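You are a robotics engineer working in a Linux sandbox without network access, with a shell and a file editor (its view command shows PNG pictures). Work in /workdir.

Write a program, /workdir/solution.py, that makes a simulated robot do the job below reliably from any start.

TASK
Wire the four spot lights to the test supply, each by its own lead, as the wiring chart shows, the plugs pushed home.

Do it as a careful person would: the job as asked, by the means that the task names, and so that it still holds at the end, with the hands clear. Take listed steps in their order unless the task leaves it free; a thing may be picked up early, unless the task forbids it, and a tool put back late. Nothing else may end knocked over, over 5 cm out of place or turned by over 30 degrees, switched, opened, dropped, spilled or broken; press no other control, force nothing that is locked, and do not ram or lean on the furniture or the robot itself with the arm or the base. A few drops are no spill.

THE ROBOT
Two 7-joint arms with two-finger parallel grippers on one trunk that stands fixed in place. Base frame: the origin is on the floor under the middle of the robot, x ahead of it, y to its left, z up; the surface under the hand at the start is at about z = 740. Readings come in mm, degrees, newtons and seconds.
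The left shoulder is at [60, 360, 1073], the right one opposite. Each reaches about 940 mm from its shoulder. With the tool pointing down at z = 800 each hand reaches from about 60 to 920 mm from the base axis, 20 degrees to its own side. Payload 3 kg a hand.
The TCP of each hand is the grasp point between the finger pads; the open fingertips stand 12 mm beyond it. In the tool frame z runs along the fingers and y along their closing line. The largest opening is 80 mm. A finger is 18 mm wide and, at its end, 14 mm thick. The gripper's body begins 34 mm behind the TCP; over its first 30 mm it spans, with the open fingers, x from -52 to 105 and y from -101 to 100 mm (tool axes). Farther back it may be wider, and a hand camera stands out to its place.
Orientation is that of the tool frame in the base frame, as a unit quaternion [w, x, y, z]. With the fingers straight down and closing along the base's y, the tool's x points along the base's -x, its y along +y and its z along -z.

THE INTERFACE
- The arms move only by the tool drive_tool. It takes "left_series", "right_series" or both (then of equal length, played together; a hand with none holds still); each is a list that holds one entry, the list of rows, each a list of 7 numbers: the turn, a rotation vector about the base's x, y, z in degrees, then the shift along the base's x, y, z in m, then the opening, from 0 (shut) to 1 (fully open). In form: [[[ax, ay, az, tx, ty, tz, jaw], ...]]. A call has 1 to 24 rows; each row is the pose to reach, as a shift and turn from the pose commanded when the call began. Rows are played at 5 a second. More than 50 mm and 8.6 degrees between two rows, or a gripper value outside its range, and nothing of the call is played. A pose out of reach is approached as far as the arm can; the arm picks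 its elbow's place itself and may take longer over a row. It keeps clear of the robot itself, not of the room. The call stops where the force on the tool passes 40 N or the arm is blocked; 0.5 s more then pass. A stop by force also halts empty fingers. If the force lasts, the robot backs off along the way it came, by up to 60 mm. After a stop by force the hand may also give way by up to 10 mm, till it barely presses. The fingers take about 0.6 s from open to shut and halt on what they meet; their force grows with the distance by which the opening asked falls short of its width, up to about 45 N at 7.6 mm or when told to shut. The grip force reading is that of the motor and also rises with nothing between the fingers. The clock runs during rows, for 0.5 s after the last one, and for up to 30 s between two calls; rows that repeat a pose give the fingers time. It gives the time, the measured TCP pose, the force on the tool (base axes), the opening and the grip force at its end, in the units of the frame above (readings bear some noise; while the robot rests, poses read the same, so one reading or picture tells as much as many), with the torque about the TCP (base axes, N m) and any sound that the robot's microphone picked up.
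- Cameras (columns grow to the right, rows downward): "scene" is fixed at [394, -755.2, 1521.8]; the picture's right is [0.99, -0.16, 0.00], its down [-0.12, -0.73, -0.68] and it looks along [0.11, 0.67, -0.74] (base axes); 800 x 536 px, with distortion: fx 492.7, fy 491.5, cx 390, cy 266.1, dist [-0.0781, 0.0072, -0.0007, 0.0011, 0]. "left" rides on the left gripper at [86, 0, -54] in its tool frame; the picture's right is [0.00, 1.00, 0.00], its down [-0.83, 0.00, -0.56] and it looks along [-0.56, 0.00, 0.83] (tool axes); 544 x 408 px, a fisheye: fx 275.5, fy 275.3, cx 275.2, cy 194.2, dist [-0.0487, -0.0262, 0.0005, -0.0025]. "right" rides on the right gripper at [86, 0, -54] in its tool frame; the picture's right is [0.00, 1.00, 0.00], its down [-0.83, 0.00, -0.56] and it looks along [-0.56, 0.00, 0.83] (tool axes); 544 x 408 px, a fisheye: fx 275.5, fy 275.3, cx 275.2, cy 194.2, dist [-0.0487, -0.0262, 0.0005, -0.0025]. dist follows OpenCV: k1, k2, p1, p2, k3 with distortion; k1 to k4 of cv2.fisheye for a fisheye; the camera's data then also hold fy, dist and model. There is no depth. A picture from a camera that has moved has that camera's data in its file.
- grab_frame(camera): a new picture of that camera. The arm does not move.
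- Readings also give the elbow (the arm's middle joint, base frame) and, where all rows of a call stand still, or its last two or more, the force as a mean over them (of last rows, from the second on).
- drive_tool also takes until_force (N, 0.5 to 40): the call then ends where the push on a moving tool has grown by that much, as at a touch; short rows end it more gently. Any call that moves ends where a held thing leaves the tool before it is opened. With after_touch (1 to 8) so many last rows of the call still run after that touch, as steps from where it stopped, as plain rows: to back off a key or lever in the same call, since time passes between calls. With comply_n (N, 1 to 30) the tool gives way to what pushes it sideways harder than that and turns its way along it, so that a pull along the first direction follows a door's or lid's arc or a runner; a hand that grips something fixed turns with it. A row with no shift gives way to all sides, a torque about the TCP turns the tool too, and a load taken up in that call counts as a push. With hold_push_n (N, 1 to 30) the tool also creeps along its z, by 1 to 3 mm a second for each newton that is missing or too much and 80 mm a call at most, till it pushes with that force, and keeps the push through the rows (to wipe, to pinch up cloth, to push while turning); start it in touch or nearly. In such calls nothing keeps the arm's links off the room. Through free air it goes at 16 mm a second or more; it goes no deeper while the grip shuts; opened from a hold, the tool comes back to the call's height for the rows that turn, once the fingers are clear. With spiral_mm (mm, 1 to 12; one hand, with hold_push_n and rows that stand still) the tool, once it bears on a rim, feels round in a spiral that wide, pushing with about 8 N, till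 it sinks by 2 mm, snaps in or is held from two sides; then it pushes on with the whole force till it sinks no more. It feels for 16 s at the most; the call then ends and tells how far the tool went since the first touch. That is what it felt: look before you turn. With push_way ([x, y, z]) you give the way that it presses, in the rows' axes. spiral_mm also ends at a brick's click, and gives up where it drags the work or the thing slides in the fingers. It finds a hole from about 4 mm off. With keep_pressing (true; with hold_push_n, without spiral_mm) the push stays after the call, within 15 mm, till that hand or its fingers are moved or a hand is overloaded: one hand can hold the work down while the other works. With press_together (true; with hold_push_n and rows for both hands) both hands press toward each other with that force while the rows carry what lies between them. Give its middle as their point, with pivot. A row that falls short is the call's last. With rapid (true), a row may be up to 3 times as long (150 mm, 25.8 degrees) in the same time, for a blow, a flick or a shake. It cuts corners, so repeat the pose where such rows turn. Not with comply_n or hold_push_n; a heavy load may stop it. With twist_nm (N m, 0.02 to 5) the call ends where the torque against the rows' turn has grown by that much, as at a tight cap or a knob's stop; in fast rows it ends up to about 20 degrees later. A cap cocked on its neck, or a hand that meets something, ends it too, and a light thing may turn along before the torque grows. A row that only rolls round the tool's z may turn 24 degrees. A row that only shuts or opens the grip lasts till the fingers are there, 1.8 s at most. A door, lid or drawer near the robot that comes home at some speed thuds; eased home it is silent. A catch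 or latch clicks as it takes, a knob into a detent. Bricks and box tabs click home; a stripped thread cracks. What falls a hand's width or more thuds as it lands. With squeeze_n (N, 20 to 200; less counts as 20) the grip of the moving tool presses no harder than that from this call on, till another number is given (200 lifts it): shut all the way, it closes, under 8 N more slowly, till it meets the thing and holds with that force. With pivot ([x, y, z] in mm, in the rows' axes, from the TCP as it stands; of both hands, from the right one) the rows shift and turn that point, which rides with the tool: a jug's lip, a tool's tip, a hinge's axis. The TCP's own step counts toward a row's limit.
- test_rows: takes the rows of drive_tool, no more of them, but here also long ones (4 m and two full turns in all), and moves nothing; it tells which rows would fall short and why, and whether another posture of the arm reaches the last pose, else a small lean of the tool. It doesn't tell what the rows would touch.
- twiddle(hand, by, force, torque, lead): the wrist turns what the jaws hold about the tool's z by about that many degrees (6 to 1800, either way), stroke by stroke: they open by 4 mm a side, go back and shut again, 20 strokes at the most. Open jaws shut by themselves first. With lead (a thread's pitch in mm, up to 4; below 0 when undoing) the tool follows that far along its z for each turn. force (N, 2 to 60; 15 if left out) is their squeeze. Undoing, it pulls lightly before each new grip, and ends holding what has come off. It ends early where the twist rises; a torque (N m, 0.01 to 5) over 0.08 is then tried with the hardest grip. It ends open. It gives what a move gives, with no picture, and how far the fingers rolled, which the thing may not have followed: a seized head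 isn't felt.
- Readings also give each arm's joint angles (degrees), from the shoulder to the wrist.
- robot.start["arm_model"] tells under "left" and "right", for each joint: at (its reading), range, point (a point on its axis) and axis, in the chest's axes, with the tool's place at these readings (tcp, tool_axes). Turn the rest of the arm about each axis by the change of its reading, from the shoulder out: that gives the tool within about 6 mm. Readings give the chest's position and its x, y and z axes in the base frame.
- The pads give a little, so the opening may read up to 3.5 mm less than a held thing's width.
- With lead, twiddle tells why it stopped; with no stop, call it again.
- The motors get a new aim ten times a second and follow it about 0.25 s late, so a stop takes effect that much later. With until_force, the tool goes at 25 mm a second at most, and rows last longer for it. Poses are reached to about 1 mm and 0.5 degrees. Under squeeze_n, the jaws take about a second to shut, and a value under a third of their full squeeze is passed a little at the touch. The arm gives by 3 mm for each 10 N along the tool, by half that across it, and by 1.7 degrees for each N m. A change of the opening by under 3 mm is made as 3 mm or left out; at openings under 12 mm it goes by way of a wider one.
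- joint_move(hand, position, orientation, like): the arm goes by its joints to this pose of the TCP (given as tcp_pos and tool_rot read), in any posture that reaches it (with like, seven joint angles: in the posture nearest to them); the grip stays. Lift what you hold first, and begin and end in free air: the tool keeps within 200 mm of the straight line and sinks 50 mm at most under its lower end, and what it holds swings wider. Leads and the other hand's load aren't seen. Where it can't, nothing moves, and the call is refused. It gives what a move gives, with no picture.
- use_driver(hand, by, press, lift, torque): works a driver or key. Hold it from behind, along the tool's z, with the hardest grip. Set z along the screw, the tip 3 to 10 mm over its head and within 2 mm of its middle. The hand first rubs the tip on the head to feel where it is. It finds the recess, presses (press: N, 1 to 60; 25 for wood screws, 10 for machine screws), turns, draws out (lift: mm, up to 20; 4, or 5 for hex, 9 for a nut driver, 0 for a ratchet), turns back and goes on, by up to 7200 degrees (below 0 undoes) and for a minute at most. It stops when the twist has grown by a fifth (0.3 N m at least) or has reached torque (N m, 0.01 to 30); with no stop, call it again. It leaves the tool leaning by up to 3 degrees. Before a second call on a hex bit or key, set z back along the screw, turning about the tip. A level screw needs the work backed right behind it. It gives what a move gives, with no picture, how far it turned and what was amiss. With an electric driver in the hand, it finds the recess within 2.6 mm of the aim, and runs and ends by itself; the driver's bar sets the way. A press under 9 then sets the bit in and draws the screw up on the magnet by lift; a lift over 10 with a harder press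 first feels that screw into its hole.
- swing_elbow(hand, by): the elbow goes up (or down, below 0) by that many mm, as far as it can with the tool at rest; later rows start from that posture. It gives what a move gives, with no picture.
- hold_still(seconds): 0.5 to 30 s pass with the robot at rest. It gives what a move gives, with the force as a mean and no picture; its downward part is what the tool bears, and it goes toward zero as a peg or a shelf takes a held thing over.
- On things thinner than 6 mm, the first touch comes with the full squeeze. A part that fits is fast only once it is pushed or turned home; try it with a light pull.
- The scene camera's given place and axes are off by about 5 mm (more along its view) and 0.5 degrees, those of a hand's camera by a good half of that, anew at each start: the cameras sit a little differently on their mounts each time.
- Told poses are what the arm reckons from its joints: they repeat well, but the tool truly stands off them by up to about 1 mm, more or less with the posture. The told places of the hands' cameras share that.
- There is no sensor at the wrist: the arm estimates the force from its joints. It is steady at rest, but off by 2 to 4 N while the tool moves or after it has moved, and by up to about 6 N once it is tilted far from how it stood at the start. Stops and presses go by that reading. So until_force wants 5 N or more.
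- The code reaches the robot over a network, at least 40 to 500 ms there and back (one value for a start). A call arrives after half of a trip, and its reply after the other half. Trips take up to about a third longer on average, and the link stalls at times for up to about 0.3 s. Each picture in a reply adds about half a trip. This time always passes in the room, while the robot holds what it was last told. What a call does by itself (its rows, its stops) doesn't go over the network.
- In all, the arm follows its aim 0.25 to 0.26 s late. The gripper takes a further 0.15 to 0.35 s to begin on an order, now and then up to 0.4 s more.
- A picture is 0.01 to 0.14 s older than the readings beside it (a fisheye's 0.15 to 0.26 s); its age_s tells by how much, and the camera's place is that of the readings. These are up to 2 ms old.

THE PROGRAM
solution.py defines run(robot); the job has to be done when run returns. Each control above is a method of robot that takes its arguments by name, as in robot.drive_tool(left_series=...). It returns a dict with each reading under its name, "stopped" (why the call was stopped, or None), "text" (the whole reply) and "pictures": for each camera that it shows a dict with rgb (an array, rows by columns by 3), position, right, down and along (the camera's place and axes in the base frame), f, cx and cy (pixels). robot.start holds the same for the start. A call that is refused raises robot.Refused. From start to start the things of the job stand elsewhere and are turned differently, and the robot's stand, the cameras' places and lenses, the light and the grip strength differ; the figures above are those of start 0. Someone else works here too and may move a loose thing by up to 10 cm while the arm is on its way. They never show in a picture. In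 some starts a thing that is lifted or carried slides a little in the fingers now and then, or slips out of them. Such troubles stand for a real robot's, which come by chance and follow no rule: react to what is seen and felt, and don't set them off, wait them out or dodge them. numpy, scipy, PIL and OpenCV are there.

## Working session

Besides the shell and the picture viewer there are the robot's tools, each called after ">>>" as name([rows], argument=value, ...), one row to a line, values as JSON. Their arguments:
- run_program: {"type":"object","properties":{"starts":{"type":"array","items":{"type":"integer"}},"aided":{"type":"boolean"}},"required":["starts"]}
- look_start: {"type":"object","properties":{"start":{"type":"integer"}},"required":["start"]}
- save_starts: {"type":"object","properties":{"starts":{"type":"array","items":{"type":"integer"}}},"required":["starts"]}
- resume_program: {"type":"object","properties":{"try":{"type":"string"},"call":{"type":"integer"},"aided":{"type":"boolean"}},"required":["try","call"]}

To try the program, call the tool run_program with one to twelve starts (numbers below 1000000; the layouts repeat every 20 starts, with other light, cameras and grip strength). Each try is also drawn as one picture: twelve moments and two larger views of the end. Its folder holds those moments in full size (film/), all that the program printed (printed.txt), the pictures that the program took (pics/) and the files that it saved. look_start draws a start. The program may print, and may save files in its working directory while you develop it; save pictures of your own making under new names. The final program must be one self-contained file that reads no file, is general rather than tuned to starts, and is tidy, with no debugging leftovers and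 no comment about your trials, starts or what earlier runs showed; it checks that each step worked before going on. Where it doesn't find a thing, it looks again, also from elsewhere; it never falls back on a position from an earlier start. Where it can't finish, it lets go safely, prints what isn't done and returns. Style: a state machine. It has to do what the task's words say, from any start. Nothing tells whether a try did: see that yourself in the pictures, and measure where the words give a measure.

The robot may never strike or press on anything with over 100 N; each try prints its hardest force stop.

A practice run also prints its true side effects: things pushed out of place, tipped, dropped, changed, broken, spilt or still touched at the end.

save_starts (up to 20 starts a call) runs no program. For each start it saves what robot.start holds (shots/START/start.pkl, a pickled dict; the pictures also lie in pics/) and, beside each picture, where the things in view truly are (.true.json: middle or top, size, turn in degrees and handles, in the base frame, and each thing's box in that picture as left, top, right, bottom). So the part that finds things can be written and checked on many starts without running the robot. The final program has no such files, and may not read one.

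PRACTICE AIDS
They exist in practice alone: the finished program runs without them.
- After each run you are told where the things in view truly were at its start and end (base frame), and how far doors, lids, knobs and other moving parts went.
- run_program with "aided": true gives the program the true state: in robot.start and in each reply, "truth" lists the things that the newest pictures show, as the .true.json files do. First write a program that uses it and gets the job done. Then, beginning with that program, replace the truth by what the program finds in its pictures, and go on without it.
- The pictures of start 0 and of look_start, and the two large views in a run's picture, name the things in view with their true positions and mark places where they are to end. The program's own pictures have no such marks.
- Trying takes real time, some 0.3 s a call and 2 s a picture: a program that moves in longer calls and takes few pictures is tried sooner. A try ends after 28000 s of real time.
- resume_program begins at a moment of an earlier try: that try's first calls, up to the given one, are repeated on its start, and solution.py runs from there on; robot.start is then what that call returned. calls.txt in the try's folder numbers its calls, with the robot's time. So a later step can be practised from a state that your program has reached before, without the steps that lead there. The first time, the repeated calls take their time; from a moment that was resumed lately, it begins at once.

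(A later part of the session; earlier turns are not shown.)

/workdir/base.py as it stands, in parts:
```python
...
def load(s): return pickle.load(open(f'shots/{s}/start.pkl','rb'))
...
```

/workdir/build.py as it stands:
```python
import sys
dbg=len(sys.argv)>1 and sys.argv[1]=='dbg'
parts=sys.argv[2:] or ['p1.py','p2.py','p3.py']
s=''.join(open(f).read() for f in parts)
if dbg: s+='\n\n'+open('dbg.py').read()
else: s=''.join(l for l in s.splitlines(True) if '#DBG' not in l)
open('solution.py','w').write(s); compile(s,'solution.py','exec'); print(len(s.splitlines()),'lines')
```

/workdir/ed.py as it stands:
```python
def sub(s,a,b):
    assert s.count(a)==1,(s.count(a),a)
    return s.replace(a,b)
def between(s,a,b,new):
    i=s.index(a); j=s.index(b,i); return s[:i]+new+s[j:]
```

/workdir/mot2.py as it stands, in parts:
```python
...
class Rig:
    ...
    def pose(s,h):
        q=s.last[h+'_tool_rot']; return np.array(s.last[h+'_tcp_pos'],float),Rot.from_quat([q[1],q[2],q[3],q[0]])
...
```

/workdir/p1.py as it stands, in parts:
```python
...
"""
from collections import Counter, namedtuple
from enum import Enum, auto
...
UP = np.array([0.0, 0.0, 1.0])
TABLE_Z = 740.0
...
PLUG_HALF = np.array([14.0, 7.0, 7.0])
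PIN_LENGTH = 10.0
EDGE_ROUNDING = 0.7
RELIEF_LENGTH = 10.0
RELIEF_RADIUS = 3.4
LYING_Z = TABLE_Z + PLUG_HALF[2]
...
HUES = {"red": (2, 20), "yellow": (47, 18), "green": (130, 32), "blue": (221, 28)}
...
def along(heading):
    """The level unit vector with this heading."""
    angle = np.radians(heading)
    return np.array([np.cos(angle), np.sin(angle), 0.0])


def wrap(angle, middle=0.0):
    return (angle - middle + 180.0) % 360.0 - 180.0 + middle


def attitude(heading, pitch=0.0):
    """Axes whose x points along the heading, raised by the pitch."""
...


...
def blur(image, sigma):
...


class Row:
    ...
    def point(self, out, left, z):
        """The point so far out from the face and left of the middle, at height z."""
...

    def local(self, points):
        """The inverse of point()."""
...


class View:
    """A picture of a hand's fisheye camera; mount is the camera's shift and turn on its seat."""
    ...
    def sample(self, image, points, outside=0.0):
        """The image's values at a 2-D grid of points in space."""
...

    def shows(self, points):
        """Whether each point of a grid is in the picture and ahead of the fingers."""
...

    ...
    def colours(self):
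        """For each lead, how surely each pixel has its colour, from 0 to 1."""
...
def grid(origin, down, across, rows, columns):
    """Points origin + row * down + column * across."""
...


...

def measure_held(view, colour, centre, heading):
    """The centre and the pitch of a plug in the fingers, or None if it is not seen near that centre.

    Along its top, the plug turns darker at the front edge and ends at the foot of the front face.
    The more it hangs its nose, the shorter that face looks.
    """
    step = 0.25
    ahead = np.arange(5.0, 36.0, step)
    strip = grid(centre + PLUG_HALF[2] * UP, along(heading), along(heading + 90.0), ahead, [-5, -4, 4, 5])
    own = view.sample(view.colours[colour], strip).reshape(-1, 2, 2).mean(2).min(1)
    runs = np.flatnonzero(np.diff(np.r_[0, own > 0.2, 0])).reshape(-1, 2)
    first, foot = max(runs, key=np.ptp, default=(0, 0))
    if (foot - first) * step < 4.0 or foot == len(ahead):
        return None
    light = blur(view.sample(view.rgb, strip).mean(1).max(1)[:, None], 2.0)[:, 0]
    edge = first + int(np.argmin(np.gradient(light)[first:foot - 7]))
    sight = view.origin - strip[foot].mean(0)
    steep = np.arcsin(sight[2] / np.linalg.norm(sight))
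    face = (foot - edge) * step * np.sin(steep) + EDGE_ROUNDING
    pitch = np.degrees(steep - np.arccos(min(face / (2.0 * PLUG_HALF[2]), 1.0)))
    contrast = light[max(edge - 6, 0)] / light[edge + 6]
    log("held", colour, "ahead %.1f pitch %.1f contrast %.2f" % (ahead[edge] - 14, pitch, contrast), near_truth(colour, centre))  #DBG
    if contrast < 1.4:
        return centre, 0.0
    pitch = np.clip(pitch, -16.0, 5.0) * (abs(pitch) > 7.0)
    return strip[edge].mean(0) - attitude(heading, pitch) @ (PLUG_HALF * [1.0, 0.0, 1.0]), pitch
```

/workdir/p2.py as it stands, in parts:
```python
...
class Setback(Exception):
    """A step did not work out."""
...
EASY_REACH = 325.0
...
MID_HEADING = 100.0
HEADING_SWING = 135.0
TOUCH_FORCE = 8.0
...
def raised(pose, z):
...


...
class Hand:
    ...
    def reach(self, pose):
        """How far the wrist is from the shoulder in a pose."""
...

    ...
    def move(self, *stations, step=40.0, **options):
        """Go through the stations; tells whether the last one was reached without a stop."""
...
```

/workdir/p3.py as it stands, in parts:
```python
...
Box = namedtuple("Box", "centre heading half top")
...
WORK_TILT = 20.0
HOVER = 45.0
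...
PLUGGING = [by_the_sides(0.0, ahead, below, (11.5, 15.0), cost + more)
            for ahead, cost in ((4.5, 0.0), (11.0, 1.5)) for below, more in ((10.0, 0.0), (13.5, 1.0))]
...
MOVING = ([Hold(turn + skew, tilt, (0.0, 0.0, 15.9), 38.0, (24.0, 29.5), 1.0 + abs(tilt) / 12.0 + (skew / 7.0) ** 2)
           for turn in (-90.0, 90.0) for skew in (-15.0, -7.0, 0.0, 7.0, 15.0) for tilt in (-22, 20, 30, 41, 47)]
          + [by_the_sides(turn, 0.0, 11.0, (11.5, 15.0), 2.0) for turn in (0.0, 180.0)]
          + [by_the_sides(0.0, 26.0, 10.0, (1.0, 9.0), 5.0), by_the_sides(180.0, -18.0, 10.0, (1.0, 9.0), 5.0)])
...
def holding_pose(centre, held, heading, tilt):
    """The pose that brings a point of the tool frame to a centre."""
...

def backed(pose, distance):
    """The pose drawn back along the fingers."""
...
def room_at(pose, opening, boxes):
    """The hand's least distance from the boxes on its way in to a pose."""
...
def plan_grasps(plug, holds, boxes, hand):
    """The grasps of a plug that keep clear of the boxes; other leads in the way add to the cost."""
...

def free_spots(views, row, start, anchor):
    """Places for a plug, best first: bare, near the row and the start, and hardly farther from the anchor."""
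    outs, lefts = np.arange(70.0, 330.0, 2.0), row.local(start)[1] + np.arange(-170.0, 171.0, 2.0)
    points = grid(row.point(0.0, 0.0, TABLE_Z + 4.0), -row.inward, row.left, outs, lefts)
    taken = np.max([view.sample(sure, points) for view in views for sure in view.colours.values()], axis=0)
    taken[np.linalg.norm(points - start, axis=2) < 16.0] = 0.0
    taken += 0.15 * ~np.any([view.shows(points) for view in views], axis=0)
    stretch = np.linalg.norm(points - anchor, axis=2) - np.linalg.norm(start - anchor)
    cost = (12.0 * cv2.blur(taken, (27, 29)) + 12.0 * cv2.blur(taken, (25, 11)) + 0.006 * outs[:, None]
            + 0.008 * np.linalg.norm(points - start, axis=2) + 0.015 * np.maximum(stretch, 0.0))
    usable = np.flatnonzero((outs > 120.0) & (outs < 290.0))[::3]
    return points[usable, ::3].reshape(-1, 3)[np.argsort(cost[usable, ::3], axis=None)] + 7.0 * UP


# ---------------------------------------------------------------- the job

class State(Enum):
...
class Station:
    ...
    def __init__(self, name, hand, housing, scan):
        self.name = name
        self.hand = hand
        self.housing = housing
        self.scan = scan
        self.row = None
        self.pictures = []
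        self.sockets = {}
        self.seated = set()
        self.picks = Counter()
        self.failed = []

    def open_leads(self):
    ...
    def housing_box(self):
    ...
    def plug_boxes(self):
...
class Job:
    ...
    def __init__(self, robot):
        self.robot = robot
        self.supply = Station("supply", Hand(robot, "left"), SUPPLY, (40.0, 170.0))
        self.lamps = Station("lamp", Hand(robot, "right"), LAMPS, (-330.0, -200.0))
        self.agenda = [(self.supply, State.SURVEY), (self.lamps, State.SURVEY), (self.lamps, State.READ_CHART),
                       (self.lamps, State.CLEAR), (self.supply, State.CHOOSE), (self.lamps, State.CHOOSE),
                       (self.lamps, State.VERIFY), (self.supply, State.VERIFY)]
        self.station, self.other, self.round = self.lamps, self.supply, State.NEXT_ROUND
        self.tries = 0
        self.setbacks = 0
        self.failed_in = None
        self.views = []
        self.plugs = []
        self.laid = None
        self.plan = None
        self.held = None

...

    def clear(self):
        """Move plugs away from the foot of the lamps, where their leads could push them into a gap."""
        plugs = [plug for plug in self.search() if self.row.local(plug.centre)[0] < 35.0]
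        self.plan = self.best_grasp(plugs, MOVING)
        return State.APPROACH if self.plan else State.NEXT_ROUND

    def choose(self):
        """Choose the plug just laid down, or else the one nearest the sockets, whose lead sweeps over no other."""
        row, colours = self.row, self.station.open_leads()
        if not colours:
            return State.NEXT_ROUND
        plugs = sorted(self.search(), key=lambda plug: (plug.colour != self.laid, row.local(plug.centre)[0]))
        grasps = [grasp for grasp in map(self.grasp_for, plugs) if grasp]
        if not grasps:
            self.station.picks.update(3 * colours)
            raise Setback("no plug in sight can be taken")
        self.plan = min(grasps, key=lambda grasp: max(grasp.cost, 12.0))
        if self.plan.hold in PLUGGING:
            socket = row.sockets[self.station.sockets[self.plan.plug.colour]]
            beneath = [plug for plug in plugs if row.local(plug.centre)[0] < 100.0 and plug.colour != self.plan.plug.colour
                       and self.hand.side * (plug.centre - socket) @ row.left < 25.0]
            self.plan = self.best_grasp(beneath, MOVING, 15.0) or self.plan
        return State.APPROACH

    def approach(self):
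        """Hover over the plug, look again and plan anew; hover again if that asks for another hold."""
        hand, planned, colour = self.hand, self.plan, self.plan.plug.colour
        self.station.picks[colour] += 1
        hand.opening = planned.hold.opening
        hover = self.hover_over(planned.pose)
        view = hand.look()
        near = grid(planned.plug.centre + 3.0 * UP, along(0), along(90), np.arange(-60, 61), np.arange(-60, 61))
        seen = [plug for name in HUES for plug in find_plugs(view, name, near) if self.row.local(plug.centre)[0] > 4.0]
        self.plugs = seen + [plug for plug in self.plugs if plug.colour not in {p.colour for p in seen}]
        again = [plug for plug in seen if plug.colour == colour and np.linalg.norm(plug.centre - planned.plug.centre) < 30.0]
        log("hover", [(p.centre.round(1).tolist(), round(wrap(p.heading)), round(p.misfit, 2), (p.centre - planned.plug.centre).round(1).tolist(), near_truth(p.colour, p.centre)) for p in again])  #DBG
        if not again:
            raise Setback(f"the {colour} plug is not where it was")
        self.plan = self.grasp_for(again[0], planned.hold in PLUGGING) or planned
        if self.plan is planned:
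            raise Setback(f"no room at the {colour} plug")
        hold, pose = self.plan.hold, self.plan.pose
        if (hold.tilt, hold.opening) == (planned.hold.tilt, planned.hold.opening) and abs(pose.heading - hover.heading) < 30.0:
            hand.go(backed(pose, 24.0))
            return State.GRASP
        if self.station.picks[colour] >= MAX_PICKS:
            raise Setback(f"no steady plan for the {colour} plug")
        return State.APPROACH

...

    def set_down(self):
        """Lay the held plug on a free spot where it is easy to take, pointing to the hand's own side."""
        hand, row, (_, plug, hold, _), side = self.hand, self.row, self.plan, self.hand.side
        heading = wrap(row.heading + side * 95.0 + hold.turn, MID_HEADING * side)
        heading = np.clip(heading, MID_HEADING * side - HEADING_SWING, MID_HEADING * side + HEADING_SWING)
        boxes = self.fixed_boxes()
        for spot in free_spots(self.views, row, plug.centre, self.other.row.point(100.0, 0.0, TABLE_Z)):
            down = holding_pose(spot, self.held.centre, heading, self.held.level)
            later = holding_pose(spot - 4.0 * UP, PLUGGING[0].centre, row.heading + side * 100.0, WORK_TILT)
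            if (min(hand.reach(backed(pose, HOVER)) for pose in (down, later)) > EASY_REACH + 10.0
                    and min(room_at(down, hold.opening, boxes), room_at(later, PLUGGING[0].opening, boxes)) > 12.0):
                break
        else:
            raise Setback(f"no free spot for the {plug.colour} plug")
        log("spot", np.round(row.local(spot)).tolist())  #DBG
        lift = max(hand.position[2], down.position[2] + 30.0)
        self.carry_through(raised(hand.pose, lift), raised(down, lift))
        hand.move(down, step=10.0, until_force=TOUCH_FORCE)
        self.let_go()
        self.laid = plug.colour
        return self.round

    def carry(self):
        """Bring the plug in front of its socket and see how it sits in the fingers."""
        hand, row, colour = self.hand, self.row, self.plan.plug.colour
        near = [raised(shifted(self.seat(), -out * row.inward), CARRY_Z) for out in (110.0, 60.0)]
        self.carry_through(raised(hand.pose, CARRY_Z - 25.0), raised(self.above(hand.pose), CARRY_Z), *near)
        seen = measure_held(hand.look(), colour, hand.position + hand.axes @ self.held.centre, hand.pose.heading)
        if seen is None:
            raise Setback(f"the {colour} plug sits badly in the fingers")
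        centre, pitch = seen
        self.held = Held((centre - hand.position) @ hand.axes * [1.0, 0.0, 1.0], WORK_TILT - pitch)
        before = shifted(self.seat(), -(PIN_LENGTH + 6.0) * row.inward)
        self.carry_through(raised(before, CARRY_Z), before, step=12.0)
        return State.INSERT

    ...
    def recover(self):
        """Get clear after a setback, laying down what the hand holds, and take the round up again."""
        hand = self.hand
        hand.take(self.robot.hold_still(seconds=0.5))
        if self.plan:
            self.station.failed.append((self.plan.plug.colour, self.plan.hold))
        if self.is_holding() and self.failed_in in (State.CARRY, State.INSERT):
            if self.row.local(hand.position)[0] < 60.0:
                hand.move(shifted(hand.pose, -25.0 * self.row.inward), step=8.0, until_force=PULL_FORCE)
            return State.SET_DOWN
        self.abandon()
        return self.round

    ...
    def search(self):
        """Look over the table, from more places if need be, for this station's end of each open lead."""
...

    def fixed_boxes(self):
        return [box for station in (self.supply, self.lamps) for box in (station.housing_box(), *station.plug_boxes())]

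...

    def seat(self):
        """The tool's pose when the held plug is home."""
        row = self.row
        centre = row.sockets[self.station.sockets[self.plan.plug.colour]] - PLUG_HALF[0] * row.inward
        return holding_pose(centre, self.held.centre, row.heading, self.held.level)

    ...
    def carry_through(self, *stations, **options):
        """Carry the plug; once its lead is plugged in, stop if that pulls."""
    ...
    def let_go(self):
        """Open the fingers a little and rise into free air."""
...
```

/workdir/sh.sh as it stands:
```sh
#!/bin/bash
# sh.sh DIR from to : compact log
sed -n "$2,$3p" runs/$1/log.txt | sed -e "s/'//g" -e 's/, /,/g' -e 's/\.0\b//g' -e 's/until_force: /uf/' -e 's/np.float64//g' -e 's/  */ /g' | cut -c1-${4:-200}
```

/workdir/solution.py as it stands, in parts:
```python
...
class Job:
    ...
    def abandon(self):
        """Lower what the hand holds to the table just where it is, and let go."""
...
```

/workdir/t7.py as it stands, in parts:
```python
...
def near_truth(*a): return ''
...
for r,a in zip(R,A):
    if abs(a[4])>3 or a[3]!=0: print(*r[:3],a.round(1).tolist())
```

View /workdir/v/a.png

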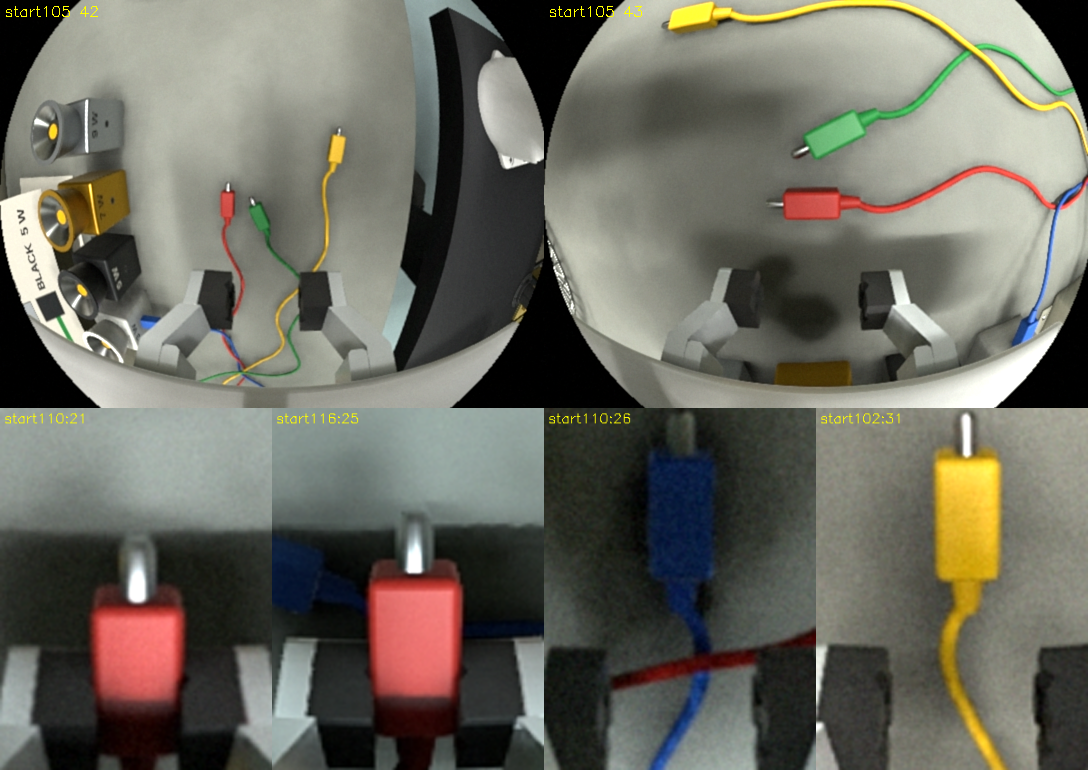

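```bash
cd /workdir && cat > t8.py <<'E'
import re,glob,pickle,sys
exec(open('p1.py').read())
def log(*a): pass
def m(view,colour,centre,heading):
    step=0.25; ahead=np.arange(5.0,36.0,step)
    strip=grid(centre+7*UP,along(heading),along(heading+90.0),ahead,[-5,-4,4,5])
    own=view.sample(view.colours[colour],strip).reshape(-1,2,2).mean(2).min(1)
    runs=np.flatnonzero(np.diff(np.r_[0,own>0.2,0])).reshape(-1,2); first,foot=max(runs,key=np.ptp)
    rgb=view.sample(view.rgb,strip).mean(1)
    light=blur(rgb.max(1)[:,None],2.0)[:,0]
    edge=first+int(np.argmin(np.gradient(light)[first:foot-7]))
    def pitch(face):
        sight=view.origin-strip[foot].mean(0); st=np.arcsin(sight[2]/np.linalg.norm(sight))
        return np.degrees(st-np.arccos(min(face*np.sin(st)/14,1)))
    p0=pitch((foot-edge)*step)
    # bleed
    k=(edge+2*foot)//3
    ac=grid(strip[k-2].mean(0),along(heading),along(heading+90),[0,.5,1],np.arange(-11,11,0.1))
    o=view.sample(view.colours[colour],ac).mean(0); i=np.flatnonzero(o>0.2); w=(i[-1]-i[0]+1)*0.1
    p1=pitch((foot-edge)*step-(w-12.8)/2)
    # saturation half level
    sat=np.ptp(rgb,axis=1)/(rgb.max(1)+3)
    lv=np.median(sat[edge:foot-2]); j=edge+4+np.argmax(sat[edge+4:]<0.6*lv); j=j-(0.6*lv-sat[j])/(sat[j-1]-sat[j])
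    p2=pitch((j-edge)*step)
    g=np.gradient(blur(sat[:,None],2.0)[:,0]); j=foot-8+np.argmin(g[foot-8:foot+5]); p3=pitch((j-edge)*step)
    return p0,p1,p2,p3,w
R=[]
for d in sorted(glob.glob(sys.argv[1])):
    for l in open(d+'/log.txt'):
        if l.startswith('  shot'): n=int(l.split()[1])
        mm=re.match(r'held (\w+) (.*) T(\[.*?\])( tilt(\d+))?',l)
        if mm:
            p=pickle.load(open(f'{d}/v{n:03d}.pkl','rb')); T=p['truth']; T=T['things'] if isinstance(T,dict) else T
            t=min([t for t in T if t['name']==mm[1]+' plug'],key=lambda t:np.linalg.norm(np.array(t['centre'])-p['pos']))
            c=np.array(t['centre'])-eval(mm[3]); h=np.degrees(np.arctan2(p['axes'][0,1],-p['axes'][1,1]))
            R.append((d[5:],n,mm[1],int(mm[5] or 90)-90,*m(View(p['picture'],p['mount']),mm[1],c,h)))
A=np.array([r[3:] for r in R]); print(len(A),A[:,5].mean())
for k in range(1,5):
    e=A[:,k]-A[:,0]; print(k,'err %.1f %.1f max %.1f'%(e.mean(),e.std(),abs(e-e.mean()).max()),*['%s %.1f %.1f'%(c,e[[r[2]==c for r in R]].mean(),e[[r[2]==c for r in R]].std()) for c in HUES])
b=np.median(A[:,1:5]-A[:,:1],axis=0)
for r,a in zip(R,A):
    if abs(a[0])>3: print(*r[:4],(a[1:5]-b).round(1).tolist())
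E
python3 t8.py 'runs/01[1236]_start*'
```

```text
166 12.941566265060242
1 err -3.3 1.5 max 5.3 red -2.7 1.6 yellow -2.4 1.2 green -4.8 1.1 blue -3.2 0.9
2 err -3.6 1.1 max 4.0 red -3.3 1.2 yellow -3.6 0.9 green -4.1 1.2 blue -3.4 1.0
3 err -4.4 1.8 max 13.2 red -4.0 1.8 yellow -4.2 1.3 green -4.9 2.5 blue -4.4 1.0
4 err -4.0 1.7 max 9.9 red -3.4 1.5 yellow -3.4 1.3 green -5.2 1.9 blue -3.8 1.0
012_start59 40 green 5 [2.1, 2.8, 2.7, 2.8]
013_start43 38 red -4 [-4.0, -2.8, -3.2, -3.3]
013_start52 31 red 4 [5.2, 3.6, 5.8, 4.8]
013_start52 39 green -13 [-13.9, -11.9, -15.7, -17.0]
013_start52 42 green -11 [-13.1, -11.8, -14.8, -16.2]
013_start87 28 yellow 8 [9.5, 6.1, 9.3, 9.0]
013_start87 44 yellow 8 [8.5, 6.6, 6.8, 7.0]
016_start105 37 blue 6 [6.5, 4.8, 5.2, 6.0]
016_start109 35 blue 6 [5.6, 4.7, 5.0, 5.1]
016_start110 21 red -8 [-4.5, -5.7, -2.9, -3.9]
016_start116 25 red -9 [-3.6, -5.0, -2.7, -3.0]
```

```bash
cd /workdir && ./sh.sh 016_start116 50 400 200 | grep -E "^found|^plan|^spot" | sed -E 's/,0\.[0-9]+,T\[[^]]*\]//g' | cut -c1-130 | head -42;  python3 - <<'E'
import re,glob
for d in sorted(glob.glob('/workdir/runs/016_start*')):
    st='';out=[];jm=0
    for l in open(d+'/log.txt'):
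        if l.startswith('=='): st=l.split()[1]
        jm+='joint_move' in l
        m=re.match(r'  \.(\w) t(\d+) (\[.*?\]) h(\S+) t(\S+) .* j (\[.*?\]) e(-?\d+)',l)
        if m and st not in('SURVEY','READ_CHART','NEXT_ROUND') and int(m[7])<100: out.append((st,m[1],m[2],[round(x) for x in eval(m[3])],round(float(m[4])),round(float(m[5])),m[6].replace(' ',''),m[7]))
    print(d[-12:],len(out),'joint moves',jm,*out[:1])
E
```

```text
found [(red,[180,-115],-105),(green,[134,-139],-89),(blue,[43,-19],-86),(yellow,[248,-145],-91)]
found [(yellow,[263,14],91),(red,[52,27],72),(blue,[78,115],92),(green,[160,-5],92)]
plan red cost 4.1 -90 20 [0,0,16]
spot [128,36,751]
found [(yellow,[263,14],92),(red,[126,37],93),(blue,[79,116],91),(green,[159,-4],92)]
plan red cost 3.8 90 20 [0,0,16]
plan red cost 2.3 90 20 [0,0,16]
spot [158,39,751]
found [(red,[162,39],103 tilt79),(yellow,[263,14],92),(blue,[79,114],83),(green,[161,-9],93)]
found [(red,[162,39],103 tilt79),(yellow,[263,14],92),(blue,[79,114],83),(green,[161,-10],93)]
plan red cost -0.1 0 20 [1,0,11]
spot [128,39,751]
found [(green,[161,-8],94),(yellow,[263,13],92),(blue,[83,114],70),(red,[114,70],66 tilt89),(blue,[59,-312],-70,0.25,T[-3.1,2.4,
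plan red cost 4 0 20 [-0,0,14]
found [(yellow,[263,14],92),(blue,[82,115],69),(green,[166,-5],94),(blue,[69,-295],-67)]
plan blue cost 3 -90 20 [0,0,16]
spot [134,119,751]
found [(green,[165,-3],95),(yellow,[263,15],92),(blue,[135,124],90),(blue,[66,-300],-65)]
plan blue cost 3.1 0 20 [-4,0,10]
spot [170,111,751]
found [(yellow,[263,13],92),(blue,[170,115],92 tilt86),(blue,[65,-305],-65),(green,[166,-5],94)]
found [(yellow,[263,13],92),(blue,[170,115],92 tilt86),(blue,[65,-305],-65),(green,[166,-5],94)]
found [(yellow,[263,13],92),(blue,[170,115],92 tilt86),(blue,[65,-305],-65),(green,[166,-5],94)]
found [(yellow,[263,13],92),(blue,[170,115],92 tilt86),(blue,[65,-304],-64),(green,[166,-5],94)]
found [(green,[107,355],-141),(yellow,[264,15],90),(blue,[170,115],92 tilt86),(blue,[65,-304],-64),(green,[167,-4],92,0.25,T
plan blue cost 0 0 20 [1,0,11]
found [(yellow,[264,12],92),(green,[166,-5],94)]
plan green cost -0 0 20 [1,0,11]
found [(yellow,[263,14],92)]
plan yellow cost 0 0 20 [1,0,11]
found [(green,[133,-138],-89),(blue,[61,17],-49),(yellow,[239,-95],-105),(red,[165,-17],-99)]
plan blue cost 6 83 41 [0,0,16]
spot [194,20,751]
found [(green,[134,-125],-91),(yellow,[240,-96],-105),(red,[166,-17],-99),(blue,[193,20],-115)]
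plan blue cost 2.4 -90 20 [0,0,16]
spot [128,4,751]
found [(green,[133,-126],-91),(yellow,[239,-96],-105),(blue,[126,6],-95),(red,[165,-18],-100)]
plan blue cost 4.5 0 20 [-0,0,14]
found [(green,[131,-109],-88),(yellow,[239,-95],-106),(red,[169,-11],-97)]
plan green cost 0 0 20 [1,0,11]
found [(yellow,[240,-95],-106),(red,[170,-12],-97)]
plan red cost -0 0 20 [1,0,11]
016_start102 9 joint moves 13 ('APPROACH', 'l', '191', [318, 239, 799], 86, 20, '[-78,-9,110,168,-28,21,-35]', '-56')
016_start105 0 joint moves 17
016_start109 0 joint moves 12
016_start110 2 joint moves 13 ('SET_DOWN', 'r', '399', [387, -305, 797], -185, 0, '[-55,15,51,162,-55,14,54]', '91')
016_start113 1 joint moves 12 ('VERIFY', 'l', '418', [405, 136, 945], 90, 20, '[-64,20,103,141,-38,65,-24]', '99')
016_start116 1 joint moves 16 ('VERIFY', 'l', '515', [455, 84, 946], 91, 20, '[-30,18,72,128,-35,66,-26]', '78')
```

```bash
cd /workdir && python3 - <<'E'
from ed import *
s=open('p1.py').read()
s=s[:s.index('def measure_held(')]+'''def measure_held(view, colour, centre, heading):
    """The centre and the pitch of a plug in the fingers, or None if it is not seen near that centre.

    Along its top, the plug turns darker at the front edge and ends at the foot of the front face.
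    The more it hangs its nose, the shorter that face looks. Its known width tells how far the colour bleeds.
    """
    step, forward, left = 0.25, along(heading), along(heading + 90.0)
    strip = grid(centre + PLUG_HALF[2] * UP, forward, left, np.arange(5.0, 36.0, step), [-5, -4, 4, 5])
    own = view.sample(view.colours[colour], strip).reshape(-1, 2, 2).mean(2).min(1)
    runs = np.flatnonzero(np.diff(np.r_[0, own > 0.2, 0])).reshape(-1, 2)
    first, foot = max(runs, key=np.ptp, default=(0, 0))
    if (foot - first) * step < 4.0 or foot == len(strip):
        return None
    light = blur(view.sample(view.rgb, strip).mean(1).max(1)[:, None], 2.0)[:, 0]
    edge = first + int(np.argmin(np.gradient(light)[first:foot - 7]))
    across = grid(strip[(edge + 2 * foot) // 3].mean(0), forward, left, [-0.5, 0.0, 0.5], np.arange(-9.0, 9.0, 0.1))
    inside = np.flatnonzero(view.sample(view.colours[colour], across).mean(0) > 0.2)
    if light[max(edge - 6, 0)] < 1.4 * light[edge + 6] or len(inside) == 0:
        return centre, 0.0
    bleed = np.clip(0.05 * np.ptp(inside) - PLUG_HALF[1], -1.3, 0.3)
    sight = view.origin - strip[foot].mean(0)
    steep = np.arcsin(sight[2] / np.linalg.norm(sight))
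    face = ((foot - edge) * step - bleed) * np.sin(steep) / (2.0 * PLUG_HALF[2])
    pitch = np.clip(1.2 * np.degrees(steep - np.arccos(min(face, 1.0))), -16.0, 5.0)
    log("held", colour, "ahead %.1f pitch %.1f bleed %.2f" % (edge * step - 9, pitch, bleed), near_truth(colour, centre))  #DBG
    return strip[edge].mean(0) - attitude(heading, pitch) @ (PLUG_HALF * [1.0, 0.0, 1.0]), pitch
'''
s=sub(s,'EDGE_ROUNDING = 0.7\n','')
open('p1.py','w').write(s)

s=open('p3.py').read()
s=between(s,'def free_spots(','# ---------------------------------------------------------------- the job','''def free_spots(views, row, start, anchor, tried):
    """Places for a plug, best first.

    They are bare, near the row and the start but not on a place already tried, and no farther
    from the lead's anchor than the start, since a stretched lead draws its plug back.
    """
    outs, lefts = np.arange(70.0, 330.0, 2.0), row.local(start)[1] + np.arange(-170.0, 171.0, 2.0)
    points = grid(row.point(0.0, 0.0, TABLE_Z + 4.0), -row.inward, row.left, outs, lefts)
    way = np.linalg.norm(points - start, axis=2)
    taken = np.max([view.sample(sure, points) for view in views for sure in view.colours.values()], axis=0)
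    taken[way < 16.0] = 0.0
    taken += 0.15 * ~np.any([view.shows(points) for view in views], axis=0)
    stretch = np.linalg.norm(points - anchor, axis=2) - np.linalg.norm(start - anchor)
    cost = (12.0 * cv2.blur(taken, (27, 29)) + 12.0 * cv2.blur(taken, (25, 11))
            + 0.006 * outs[:, None] + 0.008 * way + 0.05 * np.maximum(stretch, 0.0)
            + sum(1.5 * (np.linalg.norm(points - place, axis=2) < 30.0) for place in (start, *tried)))
    usable = np.flatnonzero((outs > 120.0) & (outs < 290.0))[::3]
    return points[usable, ::3].reshape(-1, 3)[np.argsort(cost[usable, ::3], axis=None)] + 7.0 * UP


''')
s=between(s,'    def set_down(','    def carry(','''    def set_down(self):
        """Lay the held plug on a free spot."""
        hand, down = self.hand, self.choose_spot()
        lift = max(hand.position[2], down.position[2] + 30.0)
        self.carry_through(raised(hand.pose, lift), raised(down, lift))
        hand.move(down, step=10.0, until_force=TOUCH_FORCE)
        self.laid = self.plan.plug.colour
        self.let_go()
        return self.round

''')
s=sub(s,'''    def seat(self):''','''    def choose_spot(self):
        """The pose that lays the held plug where it is easy to take, pointing to the hand's own side."""
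        hand, row, (_, plug, hold, _), side = self.hand, self.row, self.plan, self.hand.side
        heading = wrap(row.heading + side * 95.0 + hold.turn, MID_HEADING * side)
        heading = np.clip(heading, MID_HEADING * side - HEADING_SWING, MID_HEADING * side + HEADING_SWING)
        anchor = self.other.row.sockets[self.other.sockets[plug.colour]] - 40.0 * self.other.row.inward
        boxes, tried = self.obstacles(plug), self.station.spots[plug.colour]
        for spot in free_spots(self.views, row, plug.centre, anchor, tried):
            down = holding_pose(spot, self.held.centre, heading, self.held.level)
            later = holding_pose(spot - 4.0 * UP, PLUGGING[0].centre, row.heading + side * 100.0, WORK_TILT)
            if (min(hand.reach(backed(pose, HOVER)) for pose in (down, later)) > EASY_REACH + 10.0
                    and min(room_at(down, hold.opening, boxes), room_at(later, PLUGGING[0].opening, boxes)) > 12.0):
                tried.append(spot)
                log("spot", np.round(row.local(spot)).tolist())  #DBG
                return down
        raise Setback(f"no free spot for the {plug.colour} plug")

    def seat(self):''')
s=between(s,'    def fixed_boxes(','    def choose_spot(','''    def obstacles(self, plug):
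        """The housings and all other plugs."""
        fixed = [box for station in (self.supply, self.lamps) for box in (station.housing_box(), *station.plug_boxes())]
        half = PLUG_HALF[0] + PIN_LENGTH, PLUG_HALF[1]
        return fixed + [Box(other.centre, other.heading, half, LYING_Z + PLUG_HALF[2])
                        for other in self.plugs if other.colour != plug.colour]

    def best_grasp(self, plugs, holds, limit=np.inf):
        """The easiest grasp, preferring the hand's present attitude and holds that have not failed."""
        now, grasps = self.hand.pose, []
        for plug in plugs:
            for grasp in plan_grasps(plug, holds, self.obstacles(plug), self.hand):
                change = abs(grasp.pose.heading - now.heading) + 3.0 * abs(grasp.pose.tilt - now.tilt)
                failed = sum(2.0 if hold == grasp.hold else 1.0 for hold in self.station.failed[plug.colour]
                             if hold.tilt == grasp.hold.tilt and abs(hold.turn - grasp.hold.turn) < 45.0)
                dislike = 1.2 * failed + change / (60.0 if self.plan else 300.0)
                grasps.append(grasp._replace(cost=grasp.cost + dislike))
        best = min((grasp for grasp in grasps if grasp.cost < limit), key=lambda grasp: grasp.cost, default=None)
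        if best and self.plan: log("plan", best.plug.colour, "cost %.1f" % best.cost, best.hold.turn, best.hold.tilt, np.round(best.hold.centre).tolist())  #DBG
        return best

    def grasp_for(self, plug):
        """A grasp to plug the plug in with, if there is a good one, else one to move it first.

        The more often the plug has been handled, the less good that grasp has to be.
        """
        if self.in_the_way:
            return self.best_grasp([plug], MOVING)
        limit = 6.0 + self.station.picks[plug.colour]
        return self.best_grasp([plug], PLUGGING, limit) or self.best_grasp([plug], MOVING + PLUGGING)

''')
s=sub(s,'self.grasp_for(again[0], planned.hold in PLUGGING) or planned','self.grasp_for(again[0]) or planned')
s=sub(s,'self.station.failed.append((self.plan.plug.colour, self.plan.hold))','self.station.failed[self.plan.plug.colour].append(self.plan.hold)')
s=sub(s,'''        self.failed = []
''','''        self.failed = defaultdict(list)
        self.spots = defaultdict(list)
''')
s=sub(s,'''        self.laid = None
''','''        self.laid = None
        self.in_the_way = False
''')
s=between(s,'    def clear(','    def approach(','''    def clear(self):
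        """Move plugs away from the foot of the lamps, where their leads could push them into a gap."""
        plugs = [plug for plug in self.search() if self.row.local(plug.centre)[0] < 35.0]
        self.plan, self.in_the_way = self.best_grasp(plugs, MOVING), True
        return State.APPROACH if self.plan else State.NEXT_ROUND

    def choose(self):
        """Choose the plug just laid down, or else the one nearest the sockets, whose lead sweeps over no other.

        A plug that has been handled again and again waits for the others. One that would end up
        beneath the chosen lead is moved away first.
        """
        station, row, colours = self.station, self.row, self.station.open_leads()
        if not colours:
            return State.NEXT_ROUND
        plugs = sorted(self.search(), key=lambda plug: (station.picks[plug.colour] // 4, plug.colour != self.laid,
                                                        row.local(plug.centre)[0]))
        self.in_the_way = False
        grasps = [grasp for grasp in map(self.grasp_for, plugs) if grasp]
        if not grasps:
            station.picks.update(3 * colours)
            raise Setback("no plug in sight can be taken")
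        chosen = min(grasps, key=lambda grasp: max(grasp.cost, 12.0))
        socket = row.sockets[station.sockets[chosen.plug.colour]]
        beneath = [plug for plug in plugs if chosen.hold in PLUGGING and plug is not chosen.plug
                   and row.local(plug.centre)[0] < 100.0 and self.hand.side * (plug.centre - socket) @ row.left < 25.0]
        first = self.best_grasp(beneath, MOVING, 15.0)
        self.plan, self.in_the_way = first or chosen, first is not None
        return State.APPROACH

''')
open('p3.py','w').write(s)
s=open('p1.py').read()
s=sub(s,'import Counter, namedtuple','import Counter, defaultdict, namedtuple')
open('p1.py','w').write(s)
E
python3 build.py dbg; sed -i 's/,.contrast.,A\[:,2\].min(),np.percentile(A\[:,2\],5)/,A[:,2].min(),A[:,2].max()/; s/ or a\[3\]!=0/ or abs(a[3])>4.5/' t7.py; python3 t7.py 'runs/01[1236]_start*' | sed 's/np.float64//g'
```

```text
1191 lines
err -1.1 1.3 {'red': ((-0.9), (1.1)), 'yellow': ((-1.1), (1.0)), 'green': ((-1.8), (1.5)), 'blue': ((-0.8), (1.2))}
centre err [ 0.51 -0.02  0.07] [0.97 0.51 0.62] -1.2 0.2
012_start59 40 green [-0.8, 2.2, -0.8, 2.2, 5.0, 0.3, 0.3, -0.2]
013_start43 38 red [2.5, -4.5, -0.9, -4.5, -4.0, 0.4, -0.7, 0.4]
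013_start52 31 red [0.8, 3.2, -0.2, 3.2, 4.0, 0.4, -0.3, 1.1]
013_start52 39 green [2.5, -15.6, -1.2, -15.6, -13.0, 2.0, -1.0, -0.0]
013_start52 42 green [1.8, -15.5, -1.0, -15.5, -11.0, 2.4, -1.0, -1.5]
013_start87 28 yellow [0.5, 5.0, 0.2, 5.0, 8.0, 0.0, -0.6, 0.5]
013_start87 44 yellow [-0.5, 5.0, -0.2, 5.0, 8.0, 1.0, 0.3, 0.5]
016_start105 37 blue [-2.8, 4.7, -0.2, 4.7, 6.0, 1.9, -0.3, 4.2]
016_start109 35 blue [0.8, 4.6, -0.4, 4.6, 6.0, 1.5, -0.1, 0.4]
016_start110 21 red [1.0, -8.1, -0.3, -8.1, -8.0, 0.9, 0.2, 0.3]
016_start116 25 red [2.8, -7.2, -0.2, -7.2, -9.0, 2.5, -0.2, 0.9]
```

```bash
cd /workdir
cp solution.py bak_0630.py
```

```text
(no output)
```

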